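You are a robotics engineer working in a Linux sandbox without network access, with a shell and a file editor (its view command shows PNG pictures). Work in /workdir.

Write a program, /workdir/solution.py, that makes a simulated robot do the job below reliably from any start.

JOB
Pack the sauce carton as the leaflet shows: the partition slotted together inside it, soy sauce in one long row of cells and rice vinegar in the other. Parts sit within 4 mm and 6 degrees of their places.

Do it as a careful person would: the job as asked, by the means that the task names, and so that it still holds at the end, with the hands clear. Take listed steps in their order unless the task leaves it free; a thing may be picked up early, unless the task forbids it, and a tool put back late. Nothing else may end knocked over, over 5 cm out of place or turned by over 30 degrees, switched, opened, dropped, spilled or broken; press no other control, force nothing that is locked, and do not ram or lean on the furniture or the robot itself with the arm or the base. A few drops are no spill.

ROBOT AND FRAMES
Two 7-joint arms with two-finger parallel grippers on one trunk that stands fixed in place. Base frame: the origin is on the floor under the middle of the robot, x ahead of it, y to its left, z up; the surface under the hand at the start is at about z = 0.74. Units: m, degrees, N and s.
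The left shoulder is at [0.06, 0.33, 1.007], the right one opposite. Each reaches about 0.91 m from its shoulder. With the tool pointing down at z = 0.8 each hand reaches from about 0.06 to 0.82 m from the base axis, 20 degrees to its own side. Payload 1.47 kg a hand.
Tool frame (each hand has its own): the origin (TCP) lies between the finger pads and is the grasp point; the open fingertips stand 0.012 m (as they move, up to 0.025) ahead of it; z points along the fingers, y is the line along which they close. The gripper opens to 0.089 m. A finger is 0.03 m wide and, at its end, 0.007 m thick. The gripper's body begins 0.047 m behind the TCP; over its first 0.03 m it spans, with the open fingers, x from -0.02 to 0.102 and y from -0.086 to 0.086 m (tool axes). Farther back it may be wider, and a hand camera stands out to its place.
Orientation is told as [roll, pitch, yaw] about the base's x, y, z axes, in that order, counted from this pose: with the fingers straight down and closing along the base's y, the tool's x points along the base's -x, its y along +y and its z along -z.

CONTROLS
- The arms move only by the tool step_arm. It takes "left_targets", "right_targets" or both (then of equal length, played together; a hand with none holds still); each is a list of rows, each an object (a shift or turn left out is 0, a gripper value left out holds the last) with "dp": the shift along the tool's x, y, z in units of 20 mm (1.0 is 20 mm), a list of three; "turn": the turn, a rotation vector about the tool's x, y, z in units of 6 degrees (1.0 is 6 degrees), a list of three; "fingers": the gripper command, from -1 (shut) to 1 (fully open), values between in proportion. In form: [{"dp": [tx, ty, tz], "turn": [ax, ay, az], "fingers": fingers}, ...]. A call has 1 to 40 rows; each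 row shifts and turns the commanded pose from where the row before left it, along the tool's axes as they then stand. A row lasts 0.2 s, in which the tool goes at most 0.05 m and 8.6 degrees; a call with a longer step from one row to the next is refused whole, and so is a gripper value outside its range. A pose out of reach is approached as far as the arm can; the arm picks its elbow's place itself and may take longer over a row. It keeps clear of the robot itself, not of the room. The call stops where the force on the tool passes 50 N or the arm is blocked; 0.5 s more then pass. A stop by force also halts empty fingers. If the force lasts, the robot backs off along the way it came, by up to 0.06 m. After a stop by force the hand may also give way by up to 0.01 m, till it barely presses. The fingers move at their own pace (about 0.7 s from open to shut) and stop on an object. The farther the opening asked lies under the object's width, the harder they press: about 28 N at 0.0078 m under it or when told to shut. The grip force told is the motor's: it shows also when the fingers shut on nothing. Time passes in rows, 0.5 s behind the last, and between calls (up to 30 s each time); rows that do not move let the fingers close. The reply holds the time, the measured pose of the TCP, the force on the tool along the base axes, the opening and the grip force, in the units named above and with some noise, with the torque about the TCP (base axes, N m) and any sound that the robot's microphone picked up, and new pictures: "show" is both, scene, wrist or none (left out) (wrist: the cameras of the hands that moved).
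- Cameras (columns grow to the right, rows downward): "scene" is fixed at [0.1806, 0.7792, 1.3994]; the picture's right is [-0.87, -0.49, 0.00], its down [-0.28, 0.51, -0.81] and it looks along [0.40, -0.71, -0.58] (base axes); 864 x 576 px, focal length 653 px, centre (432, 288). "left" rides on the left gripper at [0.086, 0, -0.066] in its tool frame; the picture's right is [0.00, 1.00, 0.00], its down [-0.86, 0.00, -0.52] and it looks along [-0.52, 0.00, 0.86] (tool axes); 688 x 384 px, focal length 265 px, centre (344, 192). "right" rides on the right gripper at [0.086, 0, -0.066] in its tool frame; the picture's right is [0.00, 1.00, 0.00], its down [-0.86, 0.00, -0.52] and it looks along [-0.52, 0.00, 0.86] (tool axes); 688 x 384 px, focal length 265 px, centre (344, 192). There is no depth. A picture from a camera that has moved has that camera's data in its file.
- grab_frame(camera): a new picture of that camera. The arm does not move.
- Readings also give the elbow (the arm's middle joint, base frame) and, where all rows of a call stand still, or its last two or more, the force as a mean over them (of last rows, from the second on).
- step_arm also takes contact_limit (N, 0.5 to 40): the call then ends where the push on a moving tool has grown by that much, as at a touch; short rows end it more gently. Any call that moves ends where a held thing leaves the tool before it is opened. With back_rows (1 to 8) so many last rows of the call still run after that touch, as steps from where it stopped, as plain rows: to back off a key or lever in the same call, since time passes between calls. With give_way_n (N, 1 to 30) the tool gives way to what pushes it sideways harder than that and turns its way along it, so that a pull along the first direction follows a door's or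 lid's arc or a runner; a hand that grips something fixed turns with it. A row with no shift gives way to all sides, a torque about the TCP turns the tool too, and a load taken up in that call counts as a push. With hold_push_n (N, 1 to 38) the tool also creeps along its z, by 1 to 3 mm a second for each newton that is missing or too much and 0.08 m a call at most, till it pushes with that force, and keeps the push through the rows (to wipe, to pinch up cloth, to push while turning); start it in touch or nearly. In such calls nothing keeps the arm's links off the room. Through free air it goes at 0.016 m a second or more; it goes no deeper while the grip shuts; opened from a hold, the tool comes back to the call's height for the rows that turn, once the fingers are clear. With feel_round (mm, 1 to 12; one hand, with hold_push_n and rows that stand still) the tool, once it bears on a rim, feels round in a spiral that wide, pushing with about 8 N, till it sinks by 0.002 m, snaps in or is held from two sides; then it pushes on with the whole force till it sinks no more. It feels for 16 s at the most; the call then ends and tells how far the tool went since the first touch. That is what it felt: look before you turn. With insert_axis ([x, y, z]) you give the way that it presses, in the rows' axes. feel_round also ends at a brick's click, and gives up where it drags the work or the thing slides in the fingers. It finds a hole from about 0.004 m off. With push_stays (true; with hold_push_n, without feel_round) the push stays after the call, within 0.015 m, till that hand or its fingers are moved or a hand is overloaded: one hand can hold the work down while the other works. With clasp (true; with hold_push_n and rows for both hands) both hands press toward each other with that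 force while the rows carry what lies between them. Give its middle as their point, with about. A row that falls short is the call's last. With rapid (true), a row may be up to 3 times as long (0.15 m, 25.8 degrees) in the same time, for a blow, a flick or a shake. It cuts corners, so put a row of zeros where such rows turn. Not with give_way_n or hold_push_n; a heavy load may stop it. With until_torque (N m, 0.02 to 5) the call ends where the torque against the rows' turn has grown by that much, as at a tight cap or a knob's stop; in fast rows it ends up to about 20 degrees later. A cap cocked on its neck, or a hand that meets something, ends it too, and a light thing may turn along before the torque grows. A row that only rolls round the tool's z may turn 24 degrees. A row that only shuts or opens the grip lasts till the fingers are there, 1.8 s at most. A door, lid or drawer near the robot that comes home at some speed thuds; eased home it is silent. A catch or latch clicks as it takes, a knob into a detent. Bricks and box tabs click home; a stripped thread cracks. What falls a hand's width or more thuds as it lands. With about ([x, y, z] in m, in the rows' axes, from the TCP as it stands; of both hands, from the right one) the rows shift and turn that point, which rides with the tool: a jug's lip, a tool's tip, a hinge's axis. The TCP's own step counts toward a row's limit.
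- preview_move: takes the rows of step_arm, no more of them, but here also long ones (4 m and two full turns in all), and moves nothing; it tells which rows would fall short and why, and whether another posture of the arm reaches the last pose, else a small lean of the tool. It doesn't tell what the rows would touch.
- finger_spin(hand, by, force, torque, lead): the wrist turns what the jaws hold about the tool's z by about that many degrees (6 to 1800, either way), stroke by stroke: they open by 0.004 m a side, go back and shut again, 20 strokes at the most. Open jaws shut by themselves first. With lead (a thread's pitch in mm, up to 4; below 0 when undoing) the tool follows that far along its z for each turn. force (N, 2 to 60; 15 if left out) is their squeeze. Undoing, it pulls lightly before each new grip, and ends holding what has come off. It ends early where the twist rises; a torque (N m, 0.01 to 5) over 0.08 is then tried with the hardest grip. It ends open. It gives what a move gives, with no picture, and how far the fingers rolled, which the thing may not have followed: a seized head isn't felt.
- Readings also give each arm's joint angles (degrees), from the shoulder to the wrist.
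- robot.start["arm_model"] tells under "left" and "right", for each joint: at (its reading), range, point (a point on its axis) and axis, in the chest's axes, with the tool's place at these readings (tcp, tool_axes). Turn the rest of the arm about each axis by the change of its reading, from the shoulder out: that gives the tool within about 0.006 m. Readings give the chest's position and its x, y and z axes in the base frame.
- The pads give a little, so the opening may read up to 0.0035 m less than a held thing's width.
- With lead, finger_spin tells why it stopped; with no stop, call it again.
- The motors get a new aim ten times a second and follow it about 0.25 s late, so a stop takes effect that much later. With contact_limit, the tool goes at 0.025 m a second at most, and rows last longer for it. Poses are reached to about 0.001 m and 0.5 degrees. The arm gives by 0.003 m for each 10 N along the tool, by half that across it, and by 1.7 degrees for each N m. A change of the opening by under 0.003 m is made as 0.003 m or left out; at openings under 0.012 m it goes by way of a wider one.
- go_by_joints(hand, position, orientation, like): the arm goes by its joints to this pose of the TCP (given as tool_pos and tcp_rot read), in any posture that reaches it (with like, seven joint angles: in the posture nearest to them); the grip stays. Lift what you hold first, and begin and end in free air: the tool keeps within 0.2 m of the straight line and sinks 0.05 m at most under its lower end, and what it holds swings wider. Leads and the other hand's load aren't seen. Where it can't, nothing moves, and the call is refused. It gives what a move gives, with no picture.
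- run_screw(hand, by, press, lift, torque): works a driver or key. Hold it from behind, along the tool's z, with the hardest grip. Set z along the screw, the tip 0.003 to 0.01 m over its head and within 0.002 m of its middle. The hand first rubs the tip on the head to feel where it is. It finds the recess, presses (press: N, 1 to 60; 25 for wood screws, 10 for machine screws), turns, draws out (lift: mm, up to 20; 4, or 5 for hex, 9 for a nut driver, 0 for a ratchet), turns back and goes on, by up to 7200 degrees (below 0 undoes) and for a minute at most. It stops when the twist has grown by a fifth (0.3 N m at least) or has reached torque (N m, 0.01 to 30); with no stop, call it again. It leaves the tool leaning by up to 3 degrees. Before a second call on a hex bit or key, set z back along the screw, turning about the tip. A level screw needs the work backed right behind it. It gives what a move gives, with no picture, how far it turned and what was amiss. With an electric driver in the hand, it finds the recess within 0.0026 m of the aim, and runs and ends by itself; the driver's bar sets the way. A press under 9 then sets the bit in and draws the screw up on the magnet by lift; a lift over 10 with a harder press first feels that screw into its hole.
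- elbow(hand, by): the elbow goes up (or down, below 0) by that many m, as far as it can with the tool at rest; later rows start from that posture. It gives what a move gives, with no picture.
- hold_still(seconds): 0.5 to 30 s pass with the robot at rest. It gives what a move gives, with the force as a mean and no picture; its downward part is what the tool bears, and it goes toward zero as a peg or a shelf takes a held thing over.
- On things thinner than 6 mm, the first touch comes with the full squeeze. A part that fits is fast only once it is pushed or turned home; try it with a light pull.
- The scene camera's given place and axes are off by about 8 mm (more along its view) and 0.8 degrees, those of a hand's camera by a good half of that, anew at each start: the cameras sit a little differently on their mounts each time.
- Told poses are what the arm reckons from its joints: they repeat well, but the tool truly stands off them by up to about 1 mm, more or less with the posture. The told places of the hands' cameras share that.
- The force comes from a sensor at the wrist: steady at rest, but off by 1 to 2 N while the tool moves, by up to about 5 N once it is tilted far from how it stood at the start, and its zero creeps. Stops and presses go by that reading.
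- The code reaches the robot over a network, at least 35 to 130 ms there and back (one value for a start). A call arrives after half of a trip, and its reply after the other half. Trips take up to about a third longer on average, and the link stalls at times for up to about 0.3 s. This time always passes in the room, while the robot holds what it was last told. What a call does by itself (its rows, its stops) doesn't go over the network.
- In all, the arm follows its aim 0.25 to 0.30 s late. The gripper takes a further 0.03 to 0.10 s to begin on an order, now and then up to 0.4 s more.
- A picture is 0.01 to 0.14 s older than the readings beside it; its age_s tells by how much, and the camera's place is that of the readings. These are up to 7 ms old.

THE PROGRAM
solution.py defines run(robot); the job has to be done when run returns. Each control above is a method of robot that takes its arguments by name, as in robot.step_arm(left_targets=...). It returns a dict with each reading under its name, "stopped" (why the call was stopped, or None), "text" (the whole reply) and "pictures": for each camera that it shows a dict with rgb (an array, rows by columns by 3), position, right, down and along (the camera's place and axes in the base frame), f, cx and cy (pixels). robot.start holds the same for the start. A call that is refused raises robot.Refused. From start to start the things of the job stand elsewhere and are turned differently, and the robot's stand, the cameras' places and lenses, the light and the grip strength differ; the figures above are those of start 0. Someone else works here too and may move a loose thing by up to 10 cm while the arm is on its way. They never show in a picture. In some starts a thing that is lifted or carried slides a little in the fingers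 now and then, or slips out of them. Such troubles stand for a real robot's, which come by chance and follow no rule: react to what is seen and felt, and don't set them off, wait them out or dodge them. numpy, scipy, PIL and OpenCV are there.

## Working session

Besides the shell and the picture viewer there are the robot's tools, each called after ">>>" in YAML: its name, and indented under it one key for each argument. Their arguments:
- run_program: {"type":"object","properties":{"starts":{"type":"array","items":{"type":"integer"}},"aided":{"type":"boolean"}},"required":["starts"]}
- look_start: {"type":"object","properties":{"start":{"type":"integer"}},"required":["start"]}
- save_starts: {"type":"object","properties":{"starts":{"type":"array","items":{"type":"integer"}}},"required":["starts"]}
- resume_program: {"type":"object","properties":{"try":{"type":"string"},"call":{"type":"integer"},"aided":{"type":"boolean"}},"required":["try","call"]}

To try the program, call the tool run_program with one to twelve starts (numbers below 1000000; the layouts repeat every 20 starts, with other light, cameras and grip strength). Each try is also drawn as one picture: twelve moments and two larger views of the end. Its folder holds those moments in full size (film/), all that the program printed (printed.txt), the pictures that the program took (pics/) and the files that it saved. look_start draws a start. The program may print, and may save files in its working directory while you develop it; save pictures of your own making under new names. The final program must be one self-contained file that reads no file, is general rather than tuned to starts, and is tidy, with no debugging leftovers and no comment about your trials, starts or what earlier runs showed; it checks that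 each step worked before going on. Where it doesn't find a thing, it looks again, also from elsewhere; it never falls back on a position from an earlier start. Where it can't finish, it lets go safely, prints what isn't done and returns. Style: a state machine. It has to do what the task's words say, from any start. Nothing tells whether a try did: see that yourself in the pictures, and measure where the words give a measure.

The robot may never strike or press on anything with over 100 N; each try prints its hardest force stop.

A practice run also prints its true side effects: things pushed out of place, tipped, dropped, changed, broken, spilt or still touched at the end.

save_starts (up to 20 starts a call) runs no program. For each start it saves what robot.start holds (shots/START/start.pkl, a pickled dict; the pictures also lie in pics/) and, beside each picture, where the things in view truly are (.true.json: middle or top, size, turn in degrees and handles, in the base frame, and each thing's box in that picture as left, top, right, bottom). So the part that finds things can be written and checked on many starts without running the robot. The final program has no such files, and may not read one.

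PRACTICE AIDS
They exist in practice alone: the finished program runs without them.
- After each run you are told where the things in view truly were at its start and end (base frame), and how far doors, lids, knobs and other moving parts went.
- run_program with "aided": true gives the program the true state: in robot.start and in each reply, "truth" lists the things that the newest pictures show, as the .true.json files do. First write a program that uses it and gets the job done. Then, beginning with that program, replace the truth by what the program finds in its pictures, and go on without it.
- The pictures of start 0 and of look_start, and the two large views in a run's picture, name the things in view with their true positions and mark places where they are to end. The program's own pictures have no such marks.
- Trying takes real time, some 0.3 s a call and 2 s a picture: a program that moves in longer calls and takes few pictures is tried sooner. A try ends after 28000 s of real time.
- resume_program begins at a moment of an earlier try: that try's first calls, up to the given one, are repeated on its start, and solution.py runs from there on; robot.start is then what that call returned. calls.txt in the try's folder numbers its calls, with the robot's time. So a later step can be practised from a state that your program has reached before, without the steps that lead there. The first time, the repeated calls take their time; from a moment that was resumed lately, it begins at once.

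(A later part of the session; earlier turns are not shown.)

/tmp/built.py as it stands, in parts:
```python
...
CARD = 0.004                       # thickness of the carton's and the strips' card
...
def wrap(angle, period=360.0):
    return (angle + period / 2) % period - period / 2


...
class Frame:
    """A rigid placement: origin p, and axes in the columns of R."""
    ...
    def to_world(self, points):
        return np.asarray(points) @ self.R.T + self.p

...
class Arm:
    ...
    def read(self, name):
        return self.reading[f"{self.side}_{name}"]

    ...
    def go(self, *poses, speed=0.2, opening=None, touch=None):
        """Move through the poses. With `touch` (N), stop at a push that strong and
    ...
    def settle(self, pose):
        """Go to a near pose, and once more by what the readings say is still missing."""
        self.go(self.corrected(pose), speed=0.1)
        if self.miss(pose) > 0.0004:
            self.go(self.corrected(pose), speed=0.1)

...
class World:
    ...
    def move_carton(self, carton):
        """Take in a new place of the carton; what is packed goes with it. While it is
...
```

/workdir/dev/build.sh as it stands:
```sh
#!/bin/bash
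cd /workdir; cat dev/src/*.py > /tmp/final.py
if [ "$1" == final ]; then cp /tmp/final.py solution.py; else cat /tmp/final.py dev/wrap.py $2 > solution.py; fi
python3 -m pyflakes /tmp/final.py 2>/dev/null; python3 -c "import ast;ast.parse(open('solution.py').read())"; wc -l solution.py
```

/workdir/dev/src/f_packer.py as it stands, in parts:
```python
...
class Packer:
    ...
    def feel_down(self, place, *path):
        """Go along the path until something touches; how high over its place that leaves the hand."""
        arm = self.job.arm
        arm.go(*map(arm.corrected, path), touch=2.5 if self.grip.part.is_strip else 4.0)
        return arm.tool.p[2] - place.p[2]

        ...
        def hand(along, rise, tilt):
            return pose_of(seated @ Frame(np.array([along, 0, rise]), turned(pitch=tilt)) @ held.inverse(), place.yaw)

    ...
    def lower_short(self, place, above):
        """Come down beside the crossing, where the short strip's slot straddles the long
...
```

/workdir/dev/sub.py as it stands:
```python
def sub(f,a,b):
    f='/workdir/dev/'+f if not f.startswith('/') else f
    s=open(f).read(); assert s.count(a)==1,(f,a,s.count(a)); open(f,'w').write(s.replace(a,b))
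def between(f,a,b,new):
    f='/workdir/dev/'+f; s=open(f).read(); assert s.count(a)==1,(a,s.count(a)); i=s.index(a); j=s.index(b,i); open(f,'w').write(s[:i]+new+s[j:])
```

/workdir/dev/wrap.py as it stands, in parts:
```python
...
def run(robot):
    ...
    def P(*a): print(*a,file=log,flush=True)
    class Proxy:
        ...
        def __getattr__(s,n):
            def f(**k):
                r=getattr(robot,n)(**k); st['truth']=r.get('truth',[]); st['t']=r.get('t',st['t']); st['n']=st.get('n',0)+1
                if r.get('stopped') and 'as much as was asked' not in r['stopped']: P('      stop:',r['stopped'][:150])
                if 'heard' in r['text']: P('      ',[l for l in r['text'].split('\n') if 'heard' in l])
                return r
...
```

View /tmp/a.png

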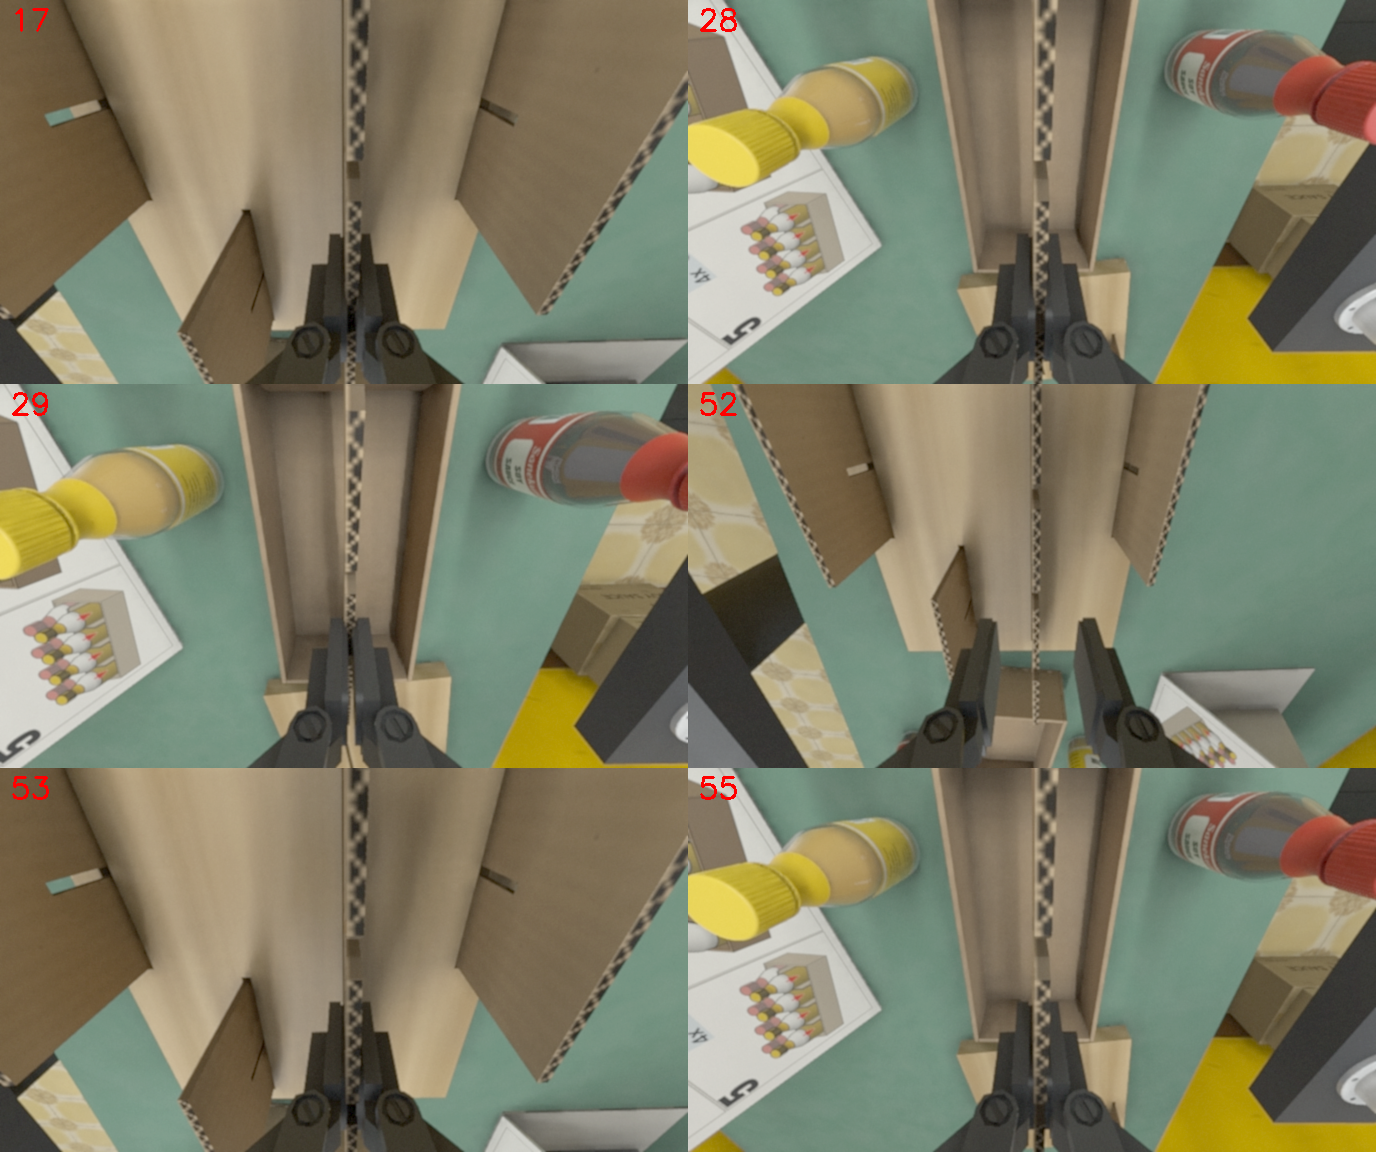

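```bash
cd /workdir/dev && python3 - <<'E'
exec(open('/workdir/dev/sub.py').read())
f='src/f_packer.py'
between(f,'''        arm.settle(hand(-0.005, above''','''    def lower_short(''','''        dip, home = -0.005 - 0.002 * self.blocked, 0.003 + 0.002 * self.blocked     # the carton gives way to the push
        arm.settle(hand(dip, above.p[2] - place.p[2] + 0.004, 4))
        if self.feel_down(place, hand(dip, rim, 4)) > rim + 0.003:
            return False
        arm.go(*map(arm.corrected, [hand(home + 0.001, rim, 4), hand(home, rim - 0.002, 3)]), speed=0.02)
        self.world.move_carton(Frame(seated.to_world([home, 0, -CARD]), self.world.carton.R))
        return self.feel_down(place, hand(home, rim - 0.010, 0), hand(home, -0.006, 0)) < 0.012

''')
E
grep -n -A24 "def lower_long" src/f_packer.py; cat sub.py; python3 - <<'E'
s=open('/workdir/dev/wrap.py').read()
s=s.replace("""                if 'heard' in r['text']""","""                if TRACE and st['state']==TRACE: P('       >',st['n'],np.round(r[pk.arm.side+'_tool_pos'],4),r[pk.arm.side+'_tcp_rot'],r[pk.arm.side+'_ft_force'],'touch' if r.get('stopped') else '')
                if 'heard' in r['text']""").replace("MOVE=()\n","MOVE=()\nTRACE=None\n")
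open('/workdir/dev/wrap.py','w').write(s)
E
cat > /tmp/cfg_m3.py <<'E'
MOVE=[([0],['carton'])]
DROP=dict(which=[],end=1)
TRACE='insert long'
E
./build.sh x /tmp/cfg_m3.py
```

```text
547:    def lower_long(self, place, above):
548-        """The long strip has a millimetre to spare at each end. Dip one end in, bring it
549-        up against its wall, and only then level the strip."""
550-        arm, held, rim = self.job.arm, self.grip.held, CARTON[2] - CARD
551-        seated = place.frame @ held
552-
553-        def hand(along, rise, tilt):
554-            return pose_of(seated @ Frame(np.array([along, 0, rise]), turned(pitch=tilt)) @ held.inverse(), place.yaw)
555-
556-        dip, home = -0.005 - 0.002 * self.blocked, 0.003 + 0.002 * self.blocked     # the carton gives way to the push
557-        arm.settle(hand(dip, above.p[2] - place.p[2] + 0.004, 4))
558-        if self.feel_down(place, hand(dip, rim, 4)) > rim + 0.003:
559-            return False
560-        arm.go(*map(arm.corrected, [hand(home + 0.001, rim, 4), hand(home, rim - 0.002, 3)]), speed=0.02)
561-        self.world.move_carton(Frame(seated.to_world([home, 0, -CARD]), self.world.carton.R))
562-        return self.feel_down(place, hand(home, rim - 0.010, 0), hand(home, -0.006, 0)) < 0.012
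563-
564-    def lower_short(self, place, above):
565-        """Come down beside the crossing, where the short strip's slot straddles the long
566-        strip and keeps it upright, and slide along to the long strip's slot. It then goes
567-        down until the fingers meet the long strip."""
568-        arm, half = self.job.arm, STRIP_HEIGHT / 2
569-        shift = RETRY_SHIFTS[self.blocked] * heading(place.yaw)
570-        beside = shift + 0.010 * heading(place.yaw + 90)
571-        arm.settle(above.shifted(beside))
def sub(f,a,b):
    f='/workdir/dev/'+f if not f.startswith('/') else f
    s=open(f).read(); assert s.count(a)==1,(f,a,s.count(a)); open(f,'w').write(s.replace(a,b))
def between(f,a,b,new):
    f='/workdir/dev/'+f; s=open(f).read(); assert s.count(a)==1,(a,s.count(a)); i=s.index(a); j=s.index(b,i); open(f,'w').write(s[:i]+new+s[j:])
2492 solution.py
```

>>> run_program:
  starts: [224,219]
  aided: true

```text
start 224: the program ran to its end; ended at 664 s after 365 calls; force stops 0; side effects: none; picture: runs/040_start224/film.png
truly, at the start (base frame, m): open sauce carton middle [0.578, 0.069, 0.773], turned -90.0 degrees; long partition strip middle [0.576, 0.372, 0.795], turned -82.0 degrees; short partition strip middle [0.525, 0.307, 0.795], turned -82.0 degrees; short partition strip middle [0.633, 0.438, 0.795], turned -82.0 degrees; short partition strip middle [0.454, 0.414, 0.795], turned -82.0 degrees; soy sauce bottle middle [0.444, 0.006, 0.815], turned 115.0 degrees; soy sauce bottle middle [0.702, -0.224, 0.815], turned -2.0 degrees; soy sauce bottle middle [0.516, -0.166, 0.815], turned 119.0 degrees; soy sauce bottle middle [0.61, -0.134, 0.815], turned 41.0 degrees; rice vinegar bottle middle [0.869,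 -0.349, 0.815], turned -131.0 degrees; rice vinegar bottle middle [0.702, 0.023, 0.815], turned 142.0 degrees; rice vinegar bottle middle [0.432, -0.085, 0.815], turned 142.0 degrees; rice vinegar bottle middle [0.716, -0.076, 0.815], turned 145.0 degrees; strip holder middle [0.552, 0.369, 0.753], turned -82.0 degrees
truly, at the end (base frame, m): open sauce carton middle [0.576, 0.07, 0.773], turned -91.0 degrees; long partition strip middle [0.576, 0.069, 0.789], turned 89.0 degrees; short partition strip middle [0.576, 0.07, 0.789], turned -1.0 degrees; short partition strip middle [0.577, 0.125, 0.789], turned 179.0 degrees; short partition strip middle [0.575, 0.014, 0.789], turned 179.0 degrees; soy sauce bottle middle [0.605, 0.153, 0.819], turned 115.0 degrees; soy sauce bottle middle [0.604, -0.016, 0.819], turned 18.0 degrees; soy sauce bottle middle [0.603, 0.042, 0.819], turned 133.0 degrees; soy sauce bottle middle [0.606, 0.098, 0.819], turned 59.0 degrees; rice vinegar bottle middle [0.548, -0.015, 0.819], turned -97.0 degrees; rice vinegar bottle middle [0.548, 0.155, 0.819], turned 164.0 degrees; rice vinegar bottle middle [0.547, 0.042, 0.819], turned 148.0 degrees; rice vinegar bottle middle [0.548, 0.099, 0.819], turned 165.0 degrees; strip holder middle [0.552, 0.369, 0.753], turned -82.0 degrees
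CARRY: the carton has moved
CARRY: the right arm did not get to its pose: stopped in row 6 (right hand): the held thing left the tool; the commanded pose is now the measured one
The carton is packed.

start 219: the program ran to its end; ended at 828 s after 481 calls; force stops 0; side effects: none; picture: runs/040_start219/film.png
truly, at the start (base frame, m): open sauce carton middle [0.351, 0.032, 0.773], turned 122.0 degrees; long partition strip middle [0.379, 0.424, 0.795], turned -86.0 degrees; short partition strip middle [0.323, 0.362, 0.795], turned -86.0 degrees; short partition strip middle [0.44, 0.486, 0.795], turned -86.0 degrees; short partition strip middle [0.261, 0.474, 0.795], turned -86.0 degrees; soy sauce bottle middle [0.347, -0.21, 0.815], turned -51.0 degrees; soy sauce bottle middle [0.252, -0.193, 0.815], turned -167.0 degrees; soy sauce bottle middle [0.457, -0.212, 0.815], turned 57.0 degrees; soy sauce bottle middle [0.518, -0.031, 0.815], turned 148.0 degrees; rice vinegar bottle middle [0.663, -0.14, 0.815], turned -172.0 degrees; rice vinegar bottle middle [0.28, -0.31, 0.815], turned 54.0 degrees; rice vinegar bottle middle [0.421, -0.303, 0.815], turned -10.0 degrees; rice vinegar bottle middle [0.549, 0.152, 0.815], turned -80.0 degrees; strip holder middle [0.354, 0.422, 0.753], turned -86.0 degrees; leaflet middle [0.743, 0.162, 0.873], turned -98.0 degrees
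truly, at the end (base frame, m): open sauce carton middle [0.35, 0.034, 0.773], turned 122.0 degrees; long partition strip middle [0.35, 0.033, 0.789], turned 122.0 degrees; short partition strip middle [0.35, 0.034, 0.789], turned -146.0 degrees; short partition strip middle [0.321, 0.081, 0.789], turned -148.0 degrees; short partition strip middle [0.38, -0.014, 0.789], turned -148.0 degrees; soy sauce bottle middle [0.358, 0.073, 0.819], turned -29.0 degrees; soy sauce bottle middle [0.389, 0.025, 0.819], turned -156.0 degrees; soy sauce bottle middle [0.418, -0.022, 0.819], turned 81.0 degrees; soy sauce bottle middle [0.329, 0.119, 0.819], turned 176.0 degrees; rice vinegar bottle middle [0.37, -0.052, 0.819], turned -148.0 degrees; rice vinegar bottle middle [0.341, -0.004, 0.819], turned 97.0 degrees; rice vinegar bottle middle [0.311, 0.043, 0.819], turned 45.0 degrees; rice vinegar bottle middle [0.28, 0.091, 0.819], turned -63.0 degrees; strip holder middle [0.354, 0.422, 0.753], turned -86.0 degrees
CARRY: the carton has moved
CARRY: the right arm did not get to its pose: stopped in row 6 (right hand): the held thing left the tool; the commanded pose is now the measured one
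The carton is packed.
```

```bash
cd /workdir; for n in 224 219; do echo == $n; grep -v -E '^   end|^LOWS|^peak|^survey|^examine' runs/040_start$n/log.txt | cut -c1-150 | head -60; done
```

```text
== 224
   MOVED carton [0.002 0.042] packed 0 call 40
long [0.577 0.372] (0.0,) left pitch 0 wind 273 t 89.2 call 40 shot 16
  !! carry t=122.8 call 54 shot 19: Moved('the carton has moved') [0.575 0.028 0.923]
recover -> SURVEY t 127.1 []
       > 82 [0.5786 0.068  0.9   ] [-0.2, 3.9, 89.9] [0.0, -0.1, -0.2] 
       > 83 [0.5793 0.0689 0.8985] [0.2, 3.7, 89.9] [-0.1, -0.1, 0.3] 
       > 84 [0.5777 0.068  0.8882] [-0.2, 3.8, 89.9] [0.1, 0.0, 0.3] 
       > 85 [0.5779 0.075  0.8851] [0.2, 2.8, 90.0] [0.0, 0.2, 0.2] 
       > 86 [0.5786 0.0695 0.8262] [-0.1, -0.1, 89.5] [0.3, 0.1, 0.5] touch
     seen [-0.  -0.1] -0.4 TRUE [1. 1. 0.] tilt 0 yaw -1  
short [0.525 0.306] (0,) left pitch 0 wind 100 t 206.8 call 96 shot 33
     seen [0.  1.8] 0.2 TRUE [-1.  1.  0.] tilt 0 yaw 0 proud -0.5[44.5 32.9] 
short [0.455 0.412] (1,) left pitch 0 wind 266 t 243.0 call 120 shot 38
    carry slide 5.0 tilt 0.2 score 0.93 INSERT shot 41
     seen [-0.  -0.5] 0.3 TRUE [-0.  -0.8  0. ] tilt 0 yaw 0 proud -0.5[44.5 27.8] 
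short [0.633 0.439] (-1,) left pitch 0 wind 267 t 280.7 call 144 shot 43
    carry slide 4.0 tilt 0.3 score 0.93 INSERT shot 46
     seen [ 0.  -1.4] -0.3 TRUE [ 0.  -1.2  0. ] tilt 0 yaw 0 proud -0.6[44.5 29.1] 
soy [0.444 0.005] (-1.5,) right pitch 15 wind 180 t 318.3 call 168 shot 48
     seen [ 0.8 -0.5] TRUE [ 0.9 -0.7  0. ] tilt 0  
soy [ 0.61  -0.135] (-0.5,) right pitch 15 wind 179 t 356.8 call 188 shot 53
     seen [-0.5  0.9] TRUE [-0.4  1.3  0. ] tilt 0  
soy [ 0.516 -0.167] (0.5,) right pitch 0 wind 180 t 386.0 call 206 shot 58
     seen [-0.4 -1.2] TRUE [-0.6 -0.8  0. ] tilt 0  
soy [ 0.701 -0.226] (1.5,) right pitch 0 wind 180 t 415.0 call 224 shot 63
     seen [1.  0.4] TRUE [1.1 1.2 0. ] tilt 0  
vinegar [0.702 0.021] (-1.5,) right pitch 15 wind 180 t 443.9 call 242 shot 68
      stop: stopped in row 6 (right hand): the held thing left the tool; the commanded pose is now the measured one
       ['heard: thud']
  !! carry t=457.5 call 252 shot 70: Setback('the right arm did not get to its pose: stopped in row 6 (right hand): the held thing left the tool; the 
recover -> SURVEY t 461.7 []
vinegar [0.686 0.044] (-1.5,) right pitch 15 wind 180 t 513.9 call 281 shot 82
    carry slide 2.4 tilt 0.0 score 0.65 INSERT shot 85
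     seen [-0.1 -0.5] TRUE [-0.1 -1.2  0. ] tilt 0  
vinegar [ 0.716 -0.076] (-0.5,) right pitch 15 wind 180 t 556.0 call 301 shot 87
     seen [-0.6  0.4] TRUE [-0.4 -0.3  0. ] tilt 0  
vinegar [ 0.432 -0.085] (0.5,) right pitch 0 wind 179 t 585.6 call 319 shot 92
     seen [ 0.2 -0.5] TRUE [ 0.4 -0.3  0. ] tilt 0  
vinegar [ 0.868 -0.35 ] (1.5,) right pitch 33 wind 180 t 613.8 call 337 shot 97
     seen [0.3 0.3] TRUE [1.1 1.7 0. ] tilt 0  
inspect [] shot 104
finish -> DONE t 663.8 []
== 219
   MOVED carton [ 0.004 -0.039] packed 0 call 45
long [0.379 0.423] (0.0,) left pitch 0 wind 257 t 92.4 call 45 shot 16
  !! carry t=122.2 call 59 shot 19: Moved('the carton has moved') [0.346 0.072 0.924]
recover -> SURVEY t 127.5 []
       > 87 [0.3506 0.0338 0.8991] [0.2, 4.0, 122.3] [-0.3, 0.4, -0.9] 
       > 88 [0.3496 0.0327 0.9005] [-0.3, 4.1, 122.3] [-0.1, 0.0, -0.4] 
       > 89 [0.3498 0.0328 0.8876] [0.2, 4.1, 122.4] [-0.1, 0.0, -0.4] 
       > 90 [0.3465 0.0388 0.8861] [0.1, 3.3, 121.9] [0.0, -0.2, -0.3] 
       > 91 [0.3486 0.0356 0.8298] [0.0, 0.3, 122.4] [0.1, -0.3, -0.2] touch
    stand looks 5
     seen [ 0.  -0.1] 0.3 TRUE [0. 0. 0.] tilt 0 yaw 0  
short [0.322 0.361] (0,) left pitch 0 wind 267 t 209.6 call 108 shot 35
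     seen [ 0.  -1.5] 3.1 TRUE [ 0.3 -1.4  0. ] tilt 0 yaw 3 proud -1.0[44.2 32. ] 
short [0.26  0.474] (1,) left pitch 0 wind 238 t 245.5 call 132 shot 40
    carry slide 11.3 tilt -0.2 score 0.92 INSERT shot 43
     seen [-0.  -1.3] 0.7 TRUE [ 0.  -0.4  0. ] tilt 1 yaw 1 proud -1.2[43.9 21. ] 
short [0.439 0.486] (-1,) left pitch 0 wind 251 t 282.3 call 156 shot 45
    carry slide 26.5 tilt -0.2 score 0.89 INSERT shot 48
short [0.44  0.486] (-1,) left pitch 0 wind 251 t 372.9 call 208 shot 62
     seen [ 0.  -1.7] -0.5 TRUE [ 0.3 -1.   0. ] tilt 0 yaw 0 proud -0.6[44.7 32.7] 
soy [ 0.518 -0.031] (-1.5,) right pitch 0 wind 180 t 417.0 call 234 shot 67
    carry slide 4.7 tilt 0.0 score 0.89 INSERT shot 70
     seen [ 1.2 -1. ] TRUE [ 1.2 -1.   0. ] tilt 0  
soy [ 0.347 -0.21 ] (-0.5,) right pitch 0 wind 179 t 453.2 call 255 shot 72
      stop: stopped in row 6 (right hand): the held thing left the tool; the commanded pose is now the measured one
       ['heard: thud']
  !! carry t=466.8 call 265 shot 74: Setback('the right arm did not get to its pose: stopped in row 6 (right hand): the held thing left the tool; the 
recover -> SURVEY t 470.8 []
soy [ 0.336 -0.183] (-0.5,) right pitch 0 wind 180 t 521.4 call 295 shot 86
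    carry slide 7.2 tilt 0.0 score 0.83 INSERT shot 89
     seen [-0.6 -0.7] TRUE [-0.7 -0.8  0. ] tilt 0  
soy [ 0.252 -0.193] (0.5,) right pitch 0 wind 179 t 558.9 call 316 shot 91
     seen [0.3 0.5] TRUE [0.2 0.1 0. ] tilt 0  
soy [ 0.457 -0.212] (1.5,) right pitch 0 wind 180 t 587.6 call 335 shot 96
     seen [-0.6 -0. ] TRUE [-0.8 -0.3  0. ] tilt 0  
vinegar [0.549 0.152] (-1.5,) right pitch 15 wind 180 t 614.9 call 353 shot 101
     seen [-0.8 -0.5] TRUE [-1.1 -0.9  0. ] tilt 0  
vinegar [ 0.421 -0.303] (-0.5,) right pitch 0 wind 180 t 643.7 call 371 shot 106
    carry slide 22.7 tilt 0.0 score 0.82 INSERT shot 109
vinegar [ 0.42  -0.303] (-0.5,) right pitch 0 wind 180 t 714.4 call 413 shot 121
     seen [0.1 0.5] TRUE [-0.2 -0.1  0. ] tilt 0  
vinegar [ 0.28  -0.309] (0.5,) right pitch 0 wind 180 t 751.4 call 433 shot 126
     seen [-0.4  0.4] TRUE [-0.7  0.5  0. ] tilt 0  
vinegar [ 0.662 -0.14 ] (1.5,) right pitch 0 wind 179 t 779.8 call 451 shot 131
     seen [-1.2 -0.2] TRUE [-0.8 -0.4  0. ] tilt 0  
inspect [] shot 138
finish -> DONE t 828.0 []
```

```bash
cd /workdir/dev && python3 - <<'E'
exec(open('/workdir/dev/sub.py').read())
sub('src/f_packer.py',"0.003 + 0.002 * self.blocked","0.004 + 0.002 * self.blocked")
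E
./build.sh
```

```text
2489 solution.py
```

>>> run_program:
  starts: [228,229,230,231,232,233,234,235,237,238,239,240]

```text
start 228: the program ran to its end; ended at 747 s after 435 calls; force stops 0; side effects: none; picture: runs/041_start228/film.png
truly, at the start (base frame, m): open sauce carton middle [0.542, -0.072, 0.773], turned -77.0 degrees; long partition strip middle [0.591, 0.228, 0.795], turned -100.0 degrees; short partition strip middle [0.522, 0.182, 0.795], turned -100.0 degrees; short partition strip middle [0.665, 0.274, 0.795], turned -100.0 degrees; short partition strip middle [0.488, 0.305, 0.795], turned -100.0 degrees; soy sauce bottle middle [0.723, -0.102, 0.815], turned -109.0 degrees; soy sauce bottle middle [0.466, -0.517, 0.815], turned 161.0 degrees; soy sauce bottle middle [0.554, -0.478, 0.815], turned 138.0 degrees; soy sauce bottle middle [0.768, -0.187, 0.815], turned -7.0 degrees; rice vinegar bottle middle [0.655, -0.241, 0.815], turned -175.0 degrees; rice vinegar bottle middle [0.545, -0.316, 0.815], turned -59.0 degrees; rice vinegar bottle middle [0.646, -0.495, 0.815], turned 158.0 degrees; rice vinegar bottle middle [0.717, -0.362, 0.815], turned 17.0 degrees; strip holder middle [0.567, 0.233, 0.753], turned -100.0 degrees
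truly, at the end (base frame, m): open sauce carton middle [0.541, -0.069, 0.773], turned -77.0 degrees; long partition strip middle [0.541, -0.069, 0.789], turned 103.0 degrees; short partition strip middle [0.541, -0.069, 0.789], turned 12.0 degrees; short partition strip middle [0.554, -0.124, 0.789], turned -172.0 degrees; short partition strip middle [0.529, -0.015, 0.789], turned -167.0 degrees; soy sauce bottle middle [0.549, 0.02, 0.819], turned -94.0 degrees; soy sauce bottle middle [0.588, -0.145, 0.819], turned -154.0 degrees; soy sauce bottle middle [0.574, -0.09, 0.819], turned 179.0 degrees; soy sauce bottle middle [0.563, -0.036, 0.819], turned 12.0 degrees; rice vinegar bottle middle [0.494, 0.009, 0.819], turned -150.0 degrees; rice vinegar bottle middle [0.507, -0.048, 0.819], turned -28.0 degrees; rice vinegar bottle middle [0.533, -0.156, 0.819], turned -173.0 degrees; rice vinegar bottle middle [0.521, -0.102, 0.819], turned 49.0 degrees
CHECK: the rice vinegar bottle is off its place
Not done: a short strip is not seen in its place

start 229: the program ran to its end; ended at 520 s after 304 calls; force stops 0; side effects: none; picture: runs/041_start229/film.png
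truly, at the start (base frame, m): open sauce carton middle [0.399, 0.05, 0.773], turned -155.0 degrees; long partition strip middle [0.39, 0.315, 0.795], turned -79.0 degrees; short partition strip middle [0.342, 0.246, 0.795], turned -79.0 degrees; short partition strip middle [0.442, 0.384, 0.795], turned -79.0 degrees; short partition strip middle [0.266, 0.35, 0.795], turned -79.0 degrees; soy sauce bottle middle [0.522, -0.292, 0.815], turned -47.0 degrees; soy sauce bottle middle [0.245, -0.412, 0.815], turned 154.0 degrees; soy sauce bottle middle [0.276, -0.097, 0.815], turned -2.0 degrees; soy sauce bottle middle [0.439, -0.213, 0.815], turned 64.0 degrees; rice vinegar bottle middle [0.432, -0.295, 0.815], turned 32.0 degrees; rice vinegar bottle middle [0.299, -0.226, 0.815], turned 1.0 degrees; rice vinegar bottle middle [0.39, -0.464, 0.815], turned -112.0 degrees; rice vinegar bottle middle [0.628, -0.257, 0.815], turned -170.0 degrees; leaflet middle [0.681, 0.088, 0.873], turned -82.0 degrees; strip holder middle [0.365, 0.31, 0.753], turned -79.0 degrees
truly, at the end (base frame, m): open sauce carton middle [0.395, 0.048, 0.773], turned -155.0 degrees; long partition strip middle [0.395, 0.048, 0.789], turned 25.0 degrees; short partition strip middle [0.395, 0.048, 0.789], turned -65.0 degrees; short partition strip middle [0.446, 0.072, 0.789], turned 115.0 degrees; short partition strip middle [0.344, 0.024, 0.789], turned 114.0 degrees; soy sauce bottle middle [0.381, 0.011, 0.819], turned -5.0 degrees; soy sauce bottle middle [0.33, -0.012, 0.819], turned -133.0 degrees; soy sauce bottle middle [0.483, 0.057, 0.819], turned -7.0 degrees; soy sauce bottle middle [0.432, 0.034, 0.819], turned 91.0 degrees; rice vinegar bottle middle [0.408, 0.085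, 0.819], turned 77.0 degrees; rice vinegar bottle middle [0.46, 0.109, 0.819], turned 26.0 degrees; rice vinegar bottle middle [0.308, 0.038, 0.819], turned -33.0 degrees; rice vinegar bottle middle [0.356, 0.062, 0.819], turned -124.0 degrees; strip holder middle [0.365, 0.31, 0.753], turned -79.0 degrees
The carton is packed.

start 230: the program ran to its end; ended at 560 s after 334 calls; force stops 0; side effects: none; picture: runs/041_start230/film.png
truly, at the start (base frame, m): open sauce carton middle [0.405, 0.112, 0.773], turned 175.0 degrees; long partition strip middle [0.424, 0.389, 0.795], turned -80.0 degrees; short partition strip middle [0.375, 0.322, 0.795], turned -80.0 degrees; short partition strip middle [0.478, 0.458, 0.795], turned -80.0 degrees; short partition strip middle [0.301, 0.427, 0.795], turned -80.0 degrees; soy sauce bottle middle [0.536, -0.031, 0.815], turned -8.0 degrees; soy sauce bottle middle [0.736, -0.14, 0.815], turned -139.0 degrees; soy sauce bottle middle [0.399, -0.252, 0.815], turned -151.0 degrees; soy sauce bottle middle [0.53, -0.146, 0.815], turned -106.0 degrees; rice vinegar bottle middle [0.418, -0.378, 0.815], turned 113.0 degrees; rice vinegar bottle middle [0.305, -0.104, 0.815], turned -45.0 degrees; rice vinegar bottle middle [0.511, -0.281, 0.815], turned 144.0 degrees; rice vinegar bottle middle [0.627, -0.277, 0.815], turned -175.0 degrees; strip holder middle [0.399, 0.385, 0.753], turned -80.0 degrees; leaflet middle [0.717, 0.13, 0.873], turned -96.0 degrees
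truly, at the end (base frame, m): open sauce carton middle [0.401, 0.112, 0.773], turned 175.0 degrees; long partition strip middle [0.401, 0.111, 0.789], turned 175.0 degrees; short partition strip middle [0.4, 0.112, 0.789], turned -95.0 degrees; short partition strip middle [0.345, 0.116, 0.789], turned 85.0 degrees; short partition strip middle [0.457, 0.107, 0.789], turned 85.0 degrees; soy sauce bottle middle [0.487, 0.133, 0.819], turned 8.0 degrees; soy sauce bottle middle [0.318, 0.147, 0.819], turned -124.0 degrees; soy sauce bottle middle [0.376, 0.142, 0.819], turned -107.0 degrees; soy sauce bottle middle [0.43, 0.138, 0.819], turned -77.0 degrees; rice vinegar bottle middle [0.313, 0.091, 0.819], turned 180.0 degrees; rice vinegar bottle middle [0.483, 0.077, 0.819], turned -44.0 degrees; rice vinegar bottle middle [0.426, 0.082, 0.819], turned -177.0 degrees; rice vinegar bottle middle [0.37, 0.086, 0.819], turned -127.0 degrees; strip holder middle [0.399, 0.385, 0.753], turned -80.0 degrees
The carton is packed.

start 231: the program ran to its end; ended at 692 s after 402 calls; force stops 0; side effects: none; picture: runs/041_start231/film.png
truly, at the start (base frame, m): open sauce carton middle [0.476, -0.026, 0.773], turned 177.0 degrees; long partition strip middle [0.58, 0.234, 0.795], turned -63.0 degrees; short partition strip middle [0.552, 0.155, 0.795], turned -63.0 degrees; short partition strip middle [0.612, 0.315, 0.795], turned -63.0 degrees; short partition strip middle [0.451, 0.234, 0.795], turned -63.0 degrees; soy sauce bottle middle [0.406, -0.332, 0.815], turned -99.0 degrees; soy sauce bottle middle [0.515, -0.405, 0.815], turned -14.0 degrees; soy sauce bottle middle [0.611, -0.335, 0.815], turned 114.0 degrees;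 soy sauce bottle middle [0.64, -0.106, 0.815], turned 178.0 degrees; rice vinegar bottle middle [0.445, -0.524, 0.815], turned -21.0 degrees; rice vinegar bottle middle [0.816, -0.41, 0.815], turned -142.0 degrees; rice vinegar bottle middle [0.536, -0.177, 0.815], turned -46.0 degrees; rice vinegar bottle middle [0.603, -0.457, 0.815], turned 84.0 degrees; strip holder middle [0.557, 0.223, 0.753], turned -63.0 degrees
truly, at the end (base frame, m): open sauce carton middle [0.473, -0.025, 0.773], turned 178.0 degrees; long partition strip middle [0.473, -0.024, 0.789], turned -2.0 degrees; short partition strip middle [0.472, -0.024, 0.789], turned -94.0 degrees; short partition strip middle [0.417, -0.021, 0.789], turned -93.0 degrees; short partition strip middle [0.529, -0.026, 0.789], turned -92.0 degrees; soy sauce bottle middle [0.501, 0.002, 0.819], turned -62.0 degrees; soy sauce bottle middle [0.389, 0.007, 0.819], turned 40.0 degrees; soy sauce bottle middle [0.445, 0.004, 0.819], turned 156.0 degrees; soy sauce bottle middle [0.559, 0.0, 0.819], turned -173.0 degrees; rice vinegar bottle middle [0.443, -0.051, 0.819], turned 41.0 degrees; rice vinegar bottle middle [0.386, -0.049, 0.819], turned -78.0 degrees; rice vinegar bottle middle [0.557, -0.057, 0.819], turned -35.0 degrees; rice vinegar bottle middle [0.501, -0.055, 0.819], turned 129.0 degrees
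PICK: the right arm did not get to its pose: stopped in row 6 (right hand): the held thing left the tool; the commanded pose is now the measured one
CHECK: the rice vinegar bottle is off its place
CARRY: the right arm did not get to its pose: stopped in row 12 (right hand): the held thing left the tool; the commanded pose is now the measured one
The carton is packed.

start 232: the program ran to its end; ended at 687 s after 385 calls; force stops 0; side effects: none; picture: runs/041_start232/film.png
truly, at the start (base frame, m): open sauce carton middle [0.57, -0.098, 0.773], turned -94.0 degrees; long partition strip middle [0.642, 0.208, 0.795], turned -95.0 degrees; short partition strip middle [0.577, 0.155, 0.795], turned -95.0 degrees; short partition strip middle [0.711, 0.26, 0.795], turned -95.0 degrees; short partition strip middle [0.532, 0.276, 0.795], turned -95.0 degrees; soy sauce bottle middle [0.576, -0.305, 0.815], turned 51.0 degrees; soy sauce bottle middle [0.686, -0.51, 0.815], turned -37.0 degrees; soy sauce bottle middle [0.735, -0.335, 0.815], turned -155.0 degrees; soy sauce bottle middle [0.442, 0.01, 0.815], turned 157.0 degrees; rice vinegar bottle middle [0.693, -0.106, 0.815], turned 54.0 degrees; rice vinegar bottle middle [0.483, -0.485, 0.815], turned -18.0 degrees; rice vinegar bottle middle [0.454, -0.172, 0.815], turned -19.0 degrees; rice vinegar bottle middle [0.581, -0.506, 0.815], turned 38.0 degrees; strip holder middle [0.617, 0.21, 0.753], turned -95.0 degrees
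truly, at the end (base frame, m): open sauce carton middle [0.572, -0.094, 0.773], turned -94.0 degrees; long partition strip middle [0.572, -0.095, 0.789], turned -94.0 degrees; short partition strip middle [0.572, -0.094, 0.789], turned -4.0 degrees; short partition strip middle [0.576, -0.039, 0.789], turned 177.0 degrees; short partition strip middle [0.568, -0.15, 0.789], turned 176.0 degrees; soy sauce bottle middle [0.602, -0.067, 0.819], turned 74.0 degrees; soy sauce bottle middle [0.594, -0.18, 0.819], turned -5.0 degrees; soy sauce bottle middle [0.598, -0.125, 0.819], turned -132.0 degrees; soy sauce bottle middle [0.606, -0.012, 0.819], turned 146.0 degrees; rice vinegar bottle middle [0.55, -0.008, 0.819], turned 68.0 degrees; rice vinegar bottle middle [0.542, -0.119, 0.819], turned 25.0 degrees; rice vinegar bottle middle [0.545, -0.063, 0.819], turned -13.0 degrees; rice vinegar bottle middle [0.537, -0.176, 0.819], turned 80.0 degrees
PICK: the right arm did not get to its pose: stopped in row 6 (right hand): the held thing left the tool; the commanded pose is now the measured one
CARRY: the right arm did not get to its pose: stopped in row 4 (right hand): the held thing left the tool; the commanded pose is now the measured one
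The carton is packed.

start 233: the program ran to its end; ended at 579 s after 347 calls; force stops 0; side effects: none; picture: runs/041_start233/film.png
truly, at the start (base frame, m): open sauce carton middle [0.43, -0.005, 0.773], turned -98.0 degrees; long partition strip middle [0.63, 0.266, 0.795], turned -92.0 degrees; short partition strip middle [0.569, 0.21, 0.795], turned -92.0 degrees; short partition strip middle [0.697, 0.322, 0.795], turned -92.0 degrees; short partition strip middle [0.517, 0.328, 0.795], turned -92.0 degrees; soy sauce bottle middle [0.713, -0.472, 0.815], turned 129.0 degrees; soy sauce bottle middle [0.514, -0.402, 0.815], turned -48.0 degrees; soy sauce bottle middle [0.433, -0.382, 0.815], turned 84.0 degrees; soy sauce bottle middle [0.563, 0.017, 0.815], turned 49.0 degrees; rice vinegar bottle middle [0.593, -0.127, 0.815], turned 146.0 degrees; rice vinegar bottle middle [0.604, -0.549, 0.815], turned 55.0 degrees; rice vinegar bottle middle [0.694, -0.235, 0.815], turned 81.0 degrees; rice vinegar bottle middle [0.654, -0.312, 0.815], turned 140.0 degrees; strip holder middle [0.605, 0.267, 0.753], turned -92.0 degrees
truly, at the end (base frame, m): open sauce carton middle [0.431, -0.001, 0.773], turned -98.0 degrees; long partition strip middle [0.43, -0.001, 0.789], turned 80.0 degrees; short partition strip middle [0.43, -0.002, 0.789], turned -8.0 degrees; short partition strip middle [0.44, 0.054, 0.789], turned 173.0 degrees; short partition strip middle [0.421, -0.056, 0.789], turned 172.0 degrees; soy sauce bottle middle [0.446, -0.089, 0.819], turned 174.0 degrees; soy sauce bottle middle [0.452, -0.033, 0.819], turned -2.0 degrees; soy sauce bottle middle [0.462, 0.023, 0.819], turned 137.0 degrees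; soy sauce bottle middle [0.471, 0.078, 0.819], turned 56.0 degrees; rice vinegar bottle middle [0.415, 0.087, 0.819], turned 167.0 degrees; rice vinegar bottle middle [0.389, -0.079, 0.819], turned 118.0 degrees; rice vinegar bottle middle [0.405, 0.031, 0.819], turned 118.0 degrees; rice vinegar bottle middle [0.398, -0.024, 0.819], turned -179.0 degrees
CHECK: the rice vinegar bottle is off its place
The carton is packed.

start 234: the program ran to its end; ended at 516 s after 302 calls; force stops 0; side effects: none; picture: runs/041_start234/film.png
truly, at the start (base frame, m): open sauce carton middle [0.393, 0.047, 0.773], turned -8.0 degrees; long partition strip middle [0.55, 0.304, 0.795], turned -93.0 degrees; short partition strip middle [0.487, 0.249, 0.795], turned -93.0 degrees; short partition strip middle [0.617, 0.359, 0.795], turned -93.0 degrees; short partition strip middle [0.437, 0.367, 0.795], turned -93.0 degrees; soy sauce bottle middle [0.528, -0.141, 0.815], turned -56.0 degrees; soy sauce bottle middle [0.504, -0.386, 0.815], turned -163.0 degrees; soy sauce bottle middle [0.599, -0.286, 0.815], turned 124.0 degrees; soy sauce bottle middle [0.354, -0.428, 0.815], turned -8.0 degrees; rice vinegar bottle middle [0.514, -0.479, 0.815], turned -53.0 degrees; rice vinegar bottle middle [0.435, -0.293, 0.815], turned -61.0 degrees; rice vinegar bottle middle [0.308, -0.137, 0.815], turned -174.0 degrees; rice vinegar bottle middle [0.563, 0.001, 0.815], turned 1.0 degrees; strip holder middle [0.525, 0.305, 0.753], turned -93.0 degrees
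truly, at the end (base frame, m): open sauce carton middle [0.39, 0.047, 0.773], turned -8.0 degrees; long partition strip middle [0.39, 0.047, 0.789], turned 172.0 degrees; short partition strip middle [0.39, 0.046, 0.789], turned -98.0 degrees; short partition strip middle [0.334, 0.054, 0.789], turned 80.0 degrees; short partition strip middle [0.445, 0.039, 0.789], turned 83.0 degrees; soy sauce bottle middle [0.477, 0.065, 0.819], turned -35.0 degrees; soy sauce bottle middle [0.366, 0.078, 0.819], turned -102.0 degrees; soy sauce bottle middle [0.423, 0.07, 0.819], turned 167.0 degrees; soy sauce bottle middle [0.311, 0.086, 0.819], turned 69.0 degrees; rice vinegar bottle middle [0.303, 0.03, 0.819], turned 20.0 degrees; rice vinegar bottle middle [0.359, 0.023, 0.819], turned -17.0 degrees; rice vinegar bottle middle [0.416, 0.016, 0.819], turned -167.0 degrees; rice vinegar bottle middle [0.47, 0.008, 0.819], turned 7.0 degrees
The carton is packed.

start 235: the program ran to its end; ended at 531 s after 302 calls; force stops 0; side effects: none; picture: runs/041_start235/film.png
truly, at the start (base frame, m): open sauce carton middle [0.607, 0.004, 0.773], turned 87.0 degrees; long partition strip middle [0.62, 0.35, 0.795], turned -117.0 degrees; short partition strip middle [0.541, 0.326, 0.795], turned -117.0 degrees; short partition strip middle [0.705, 0.372, 0.795], turned -117.0 degrees; short partition strip middle [0.544, 0.454, 0.795], turned -117.0 degrees; soy sauce bottle middle [0.627, -0.166, 0.815], turned 94.0 degrees; soy sauce bottle middle [0.498, -0.273, 0.815], turned -68.0 degrees; soy sauce bottle middle [0.681, -0.406, 0.815], turned -156.0 degrees; soy sauce bottle middle [0.672, -0.288, 0.815], turned 78.0 degrees; rice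 vinegar bottle middle [0.797, -0.094, 0.815], turned 86.0 degrees; rice vinegar bottle middle [0.49, -0.145, 0.815], turned 148.0 degrees; rice vinegar bottle middle [0.483, -0.372, 0.815], turned -100.0 degrees; rice vinegar bottle middle [0.433, -0.001, 0.815], turned -173.0 degrees; strip holder middle [0.598, 0.362, 0.753], turned -117.0 degrees
truly, at the end (base frame, m): open sauce carton middle [0.607, 0.007, 0.773], turned 87.0 degrees; long partition strip middle [0.608, 0.008, 0.789], turned 87.0 degrees; short partition strip middle [0.607, 0.007, 0.789], turned 176.0 degrees; short partition strip middle [0.604, -0.049, 0.789], turned 176.0 degrees; short partition strip middle [0.611, 0.064, 0.789], turned 177.0 degrees; soy sauce bottle middle [0.641, 0.089, 0.819], turned 115.0 degrees; soy sauce bottle middle [0.638, 0.032, 0.819], turned -43.0 degrees; soy sauce bottle middle [0.631, -0.08, 0.819], turned -125.0 degrees; soy sauce bottle middle [0.635, -0.022, 0.819], turned 103.0 degrees; rice vinegar bottle middle [0.578, -0.018, 0.819], turned 99.0 degrees; rice vinegar bottle middle [0.582, 0.036, 0.819], turned 160.0 degrees; rice vinegar bottle middle [0.574, -0.075, 0.819], turned -68.0 degrees; rice vinegar bottle middle [0.584, 0.094, 0.819], turned -176.0 degrees
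The carton is packed.

start 237: the program ran to its end; ended at 551 s after 298 calls; force stops 0; side effects: none; picture: runs/041_start237/film.png
truly, at the start (base frame, m): open sauce carton middle [0.535, 0.081, 0.773], turned -156.0 degrees; long partition strip middle [0.618, 0.376, 0.795], turned -87.0 degrees; short partition strip middle [0.561, 0.315, 0.795], turned -87.0 degrees; short partition strip middle [0.679, 0.438, 0.795], turned -87.0 degrees; short partition strip middle [0.5, 0.427, 0.795], turned -87.0 degrees; soy sauce bottle middle [0.576, -0.076, 0.815], turned 173.0 degrees; soy sauce bottle middle [0.719, -0.043, 0.815], turned -120.0 degrees; soy sauce bottle middle [0.485, -0.298, 0.815], turned -30.0 degrees; soy sauce bottle middle [0.682, -0.278, 0.815], turned -102.0 degrees; rice vinegar bottle middle [0.49, -0.105, 0.815], turned -142.0 degrees; rice vinegar bottle middle [0.588, -0.177, 0.815], turned 178.0 degrees; rice vinegar bottle middle [0.395, -0.199, 0.815], turned -168.0 degrees; rice vinegar bottle middle [0.491, -0.384, 0.815], turned 179.0 degrees
truly, at the end (base frame, m): open sauce carton middle [0.532, 0.079, 0.773], turned -157.0 degrees; long partition strip middle [0.531, 0.078, 0.789], turned -157.0 degrees; short partition strip middle [0.532, 0.079, 0.789], turned -66.0 degrees; short partition strip middle [0.582, 0.1, 0.789], turned 113.0 degrees; short partition strip middle [0.48, 0.056, 0.789], turned 114.0 degrees; soy sauce bottle middle [0.619, 0.088, 0.819], turned -177.0 degrees; soy sauce bottle middle [0.569, 0.065, 0.819], turned -106.0 degrees; soy sauce bottle middle [0.516, 0.041, 0.819], turned 5.0 degrees; soy sauce bottle middle [0.465, 0.021, 0.819], turned -66.0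 degrees; rice vinegar bottle middle [0.599, 0.139, 0.819], turned -129.0 degrees; rice vinegar bottle middle [0.547, 0.117, 0.819], turned -155.0 degrees; rice vinegar bottle middle [0.495, 0.094, 0.819], turned -145.0 degrees; rice vinegar bottle middle [0.443, 0.072, 0.819], turned -128.0 degrees
The carton is packed.

start 238: the program ran to its end; ended at 1133 s after 599 calls; force stops 0; side effects: none; picture: runs/041_start238/film.png
truly, at the start (base frame, m): open sauce carton middle [0.684, -0.082, 0.773], turned 4.0 degrees; long partition strip middle [0.672, 0.374, 0.795], turned -93.0 degrees; short partition strip middle [0.609, 0.319, 0.795], turned -93.0 degrees; short partition strip middle [0.74, 0.429, 0.795], turned -93.0 degrees; short partition strip middle [0.56, 0.438, 0.795], turned -93.0 degrees; soy sauce bottle middle [0.623, -0.457, 0.815], turned 87.0 degrees; soy sauce bottle middle [0.71, -0.193, 0.815], turned 86.0 degrees; soy sauce bottle middle [0.471, -0.032, 0.815], turned -63.0 degrees; soy sauce bottle middle [0.61, 0.089, 0.815], turned -72.0 degrees; rice vinegar bottle middle [0.669, -0.333, 0.815], turned 71.0 degrees; rice vinegar bottle middle [0.511, 0.048, 0.815], turned -155.0 degrees; rice vinegar bottle middle [0.613, -0.242, 0.815], turned -154.0 degrees; rice vinegar bottle middle [0.741, 0.113, 0.815], turned 109.0 degrees; strip holder middle [0.647, 0.376, 0.753], turned -93.0 degrees
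truly, at the end (base frame, m): open sauce carton middle [0.626, -0.086, 0.773], turned 4.0 degrees; long partition strip middle [0.626, -0.085, 0.789], turned -177.0 degrees; short partition strip middle [0.626, -0.085, 0.789], turned 93.0 degrees; short partition strip middle [0.683, -0.082, 0.789], turned 94.0 degrees; short partition strip middle [0.57, -0.088, 0.789], turned 93.0 degrees; soy sauce bottle middle [0.54, -0.063, 0.819], turned 129.0 degrees; soy sauce bottle middle [0.71, -0.052, 0.819], turned 97.0 degrees; soy sauce bottle middle [0.653, -0.056, 0.819], turned -74.0 degrees; soy sauce bottle middle [0.596, -0.059, 0.819], turned -88.0 degrees; rice vinegar bottle middle [0.543, -0.119, 0.819], turned -93.0 degrees; rice vinegar bottle middle [0.657, -0.112, 0.819], turned -175.0 degrees; rice vinegar bottle middle [0.712, -0.109, 0.819], turned -147.0 degrees; rice vinegar bottle middle [0.601, -0.115, 0.819], turned 97.0 degrees
CARRY: the left arm did not get to its pose: stopped in row 19 (left hand): the held thing left the tool; the commanded pose is now the measured one
CARRY: the right arm did not get to its pose: stopped in row 11 (right hand): the held thing left the tool; the commanded pose is now the measured one
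CARRY: the right arm did not get to its pose: stopped in row 9 (right hand): the held thing left the tool; the commanded pose is now the measured one
The carton is packed.

start 239: the program ran to its end; ended at 513 s after 309 calls; force stops 0; side effects: none; picture: runs/041_start239/film.png
truly, at the start (base frame, m): open sauce carton middle [0.351, 0.032, 0.773], turned 122.0 degrees; long partition strip middle [0.379, 0.424, 0.795], turned -86.0 degrees; short partition strip middle [0.323, 0.362, 0.795], turned -86.0 degrees; short partition strip middle [0.44, 0.486, 0.795], turned -86.0 degrees; short partition strip middle [0.261, 0.474, 0.795], turned -86.0 degrees; soy sauce bottle middle [0.347, -0.21, 0.815], turned -51.0 degrees; soy sauce bottle middle [0.252, -0.193, 0.815], turned -167.0 degrees; soy sauce bottle middle [0.457, -0.212, 0.815], turned 57.0 degrees; soy sauce bottle middle [0.518, -0.031, 0.815], turned 148.0 degrees; rice vinegar bottle middle [0.663, -0.14, 0.815], turned -172.0 degrees; rice vinegar bottle middle [0.28, -0.31, 0.815], turned 54.0 degrees; rice vinegar bottle middle [0.421, -0.303, 0.815], turned -10.0 degrees; rice vinegar bottle middle [0.549, 0.152, 0.815], turned -80.0 degrees; strip holder middle [0.354, 0.422, 0.753], turned -86.0 degrees; leaflet middle [0.743, 0.162, 0.873], turned -98.0 degrees
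truly, at the end (base frame, m): open sauce carton middle [0.349, 0.034, 0.773], turned 122.0 degrees; long partition strip middle [0.35, 0.034, 0.789], turned 122.0 degrees; short partition strip middle [0.35, 0.034, 0.789], turned -148.0 degrees; short partition strip middle [0.32, 0.081, 0.789], turned -147.0 degrees; short partition strip middle [0.38, -0.013, 0.789], turned -148.0 degrees; soy sauce bottle middle [0.357, 0.073, 0.819], turned -20.0 degrees; soy sauce bottle middle [0.388, 0.024, 0.819], turned -155.0 degrees; soy sauce bottle middle [0.417, -0.023, 0.819], turned 82.0 degrees; soy sauce bottle middle [0.328, 0.121, 0.819], turned 175.0 degrees; rice vinegar bottle middle [0.369, -0.052, 0.819], turned -148.0 degrees; rice vinegar bottle middle [0.338, -0.005, 0.819], turned 97.0 degrees; rice vinegar bottle middle [0.31, 0.043, 0.819], turned 42.0 degrees; rice vinegar bottle middle [0.279, 0.09, 0.819], turned -63.0 degrees; strip holder middle [0.354, 0.422, 0.753], turned -86.0 degrees
The carton is packed.

start 240: the program ran to its end; ended at 531 s after 306 calls; force stops 0; side effects: none; picture: runs/041_start240/film.png
truly, at the start (base frame, m): open sauce carton middle [0.552, 0.093, 0.773], turned -92.0 degrees; long partition strip middle [0.558, 0.373, 0.795], turned -84.0 degrees; short partition strip middle [0.504, 0.309, 0.795], turned -84.0 degrees; short partition strip middle [0.616, 0.437, 0.795], turned -84.0 degrees; short partition strip middle [0.437, 0.419, 0.795], turned -84.0 degrees; soy sauce bottle middle [0.683, 0.085, 0.815], turned 11.0 degrees; soy sauce bottle middle [0.597, -0.27, 0.815], turned 43.0 degrees; soy sauce bottle middle [0.388, -0.099, 0.815], turned -134.0 degrees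; soy sauce bottle middle [0.428, 0.098, 0.815], turned -21.0 degrees; rice vinegar bottle middle [0.677, -0.181, 0.815], turned 83.0 degrees; rice vinegar bottle middle [0.51, -0.094, 0.815], turned 28.0 degrees; rice vinegar bottle middle [0.709, -0.288, 0.815], turned -13.0 degrees; rice vinegar bottle middle [0.627, -0.071, 0.815], turned 166.0 degrees; strip holder middle [0.533, 0.37, 0.753], turned -84.0 degrees
truly, at the end (base frame, m): open sauce carton middle [0.552, 0.095, 0.773], turned -92.0 degrees; long partition strip middle [0.552, 0.094, 0.789], turned 88.0 degrees; short partition strip middle [0.552, 0.094, 0.789], turned -1.0 degrees; short partition strip middle [0.554, 0.15, 0.789], turned -180.0 degrees; short partition strip middle [0.551, 0.038, 0.789], turned 178.0 degrees; soy sauce bottle middle [0.581, 0.123, 0.819], turned 18.0 degrees; soy sauce bottle middle [0.576, 0.01, 0.819], turned 70.0 degrees; soy sauce bottle middle [0.579, 0.067, 0.819], turned -131.0 degrees; soy sauce bottle middle [0.583, 0.179, 0.819], turned -27.0 degrees; rice vinegar bottle middle [0.523, 0.068, 0.819], turned 110.0 degrees; rice vinegar bottle middle [0.525, 0.124, 0.819], turned 45.0 degrees; rice vinegar bottle middle [0.522, 0.011, 0.819], turned 19.0 degrees; rice vinegar bottle middle [0.528, 0.18, 0.819], turned -171.0 degrees; strip holder middle [0.533, 0.37, 0.753], turned -84.0 degrees
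The carton is packed.
```

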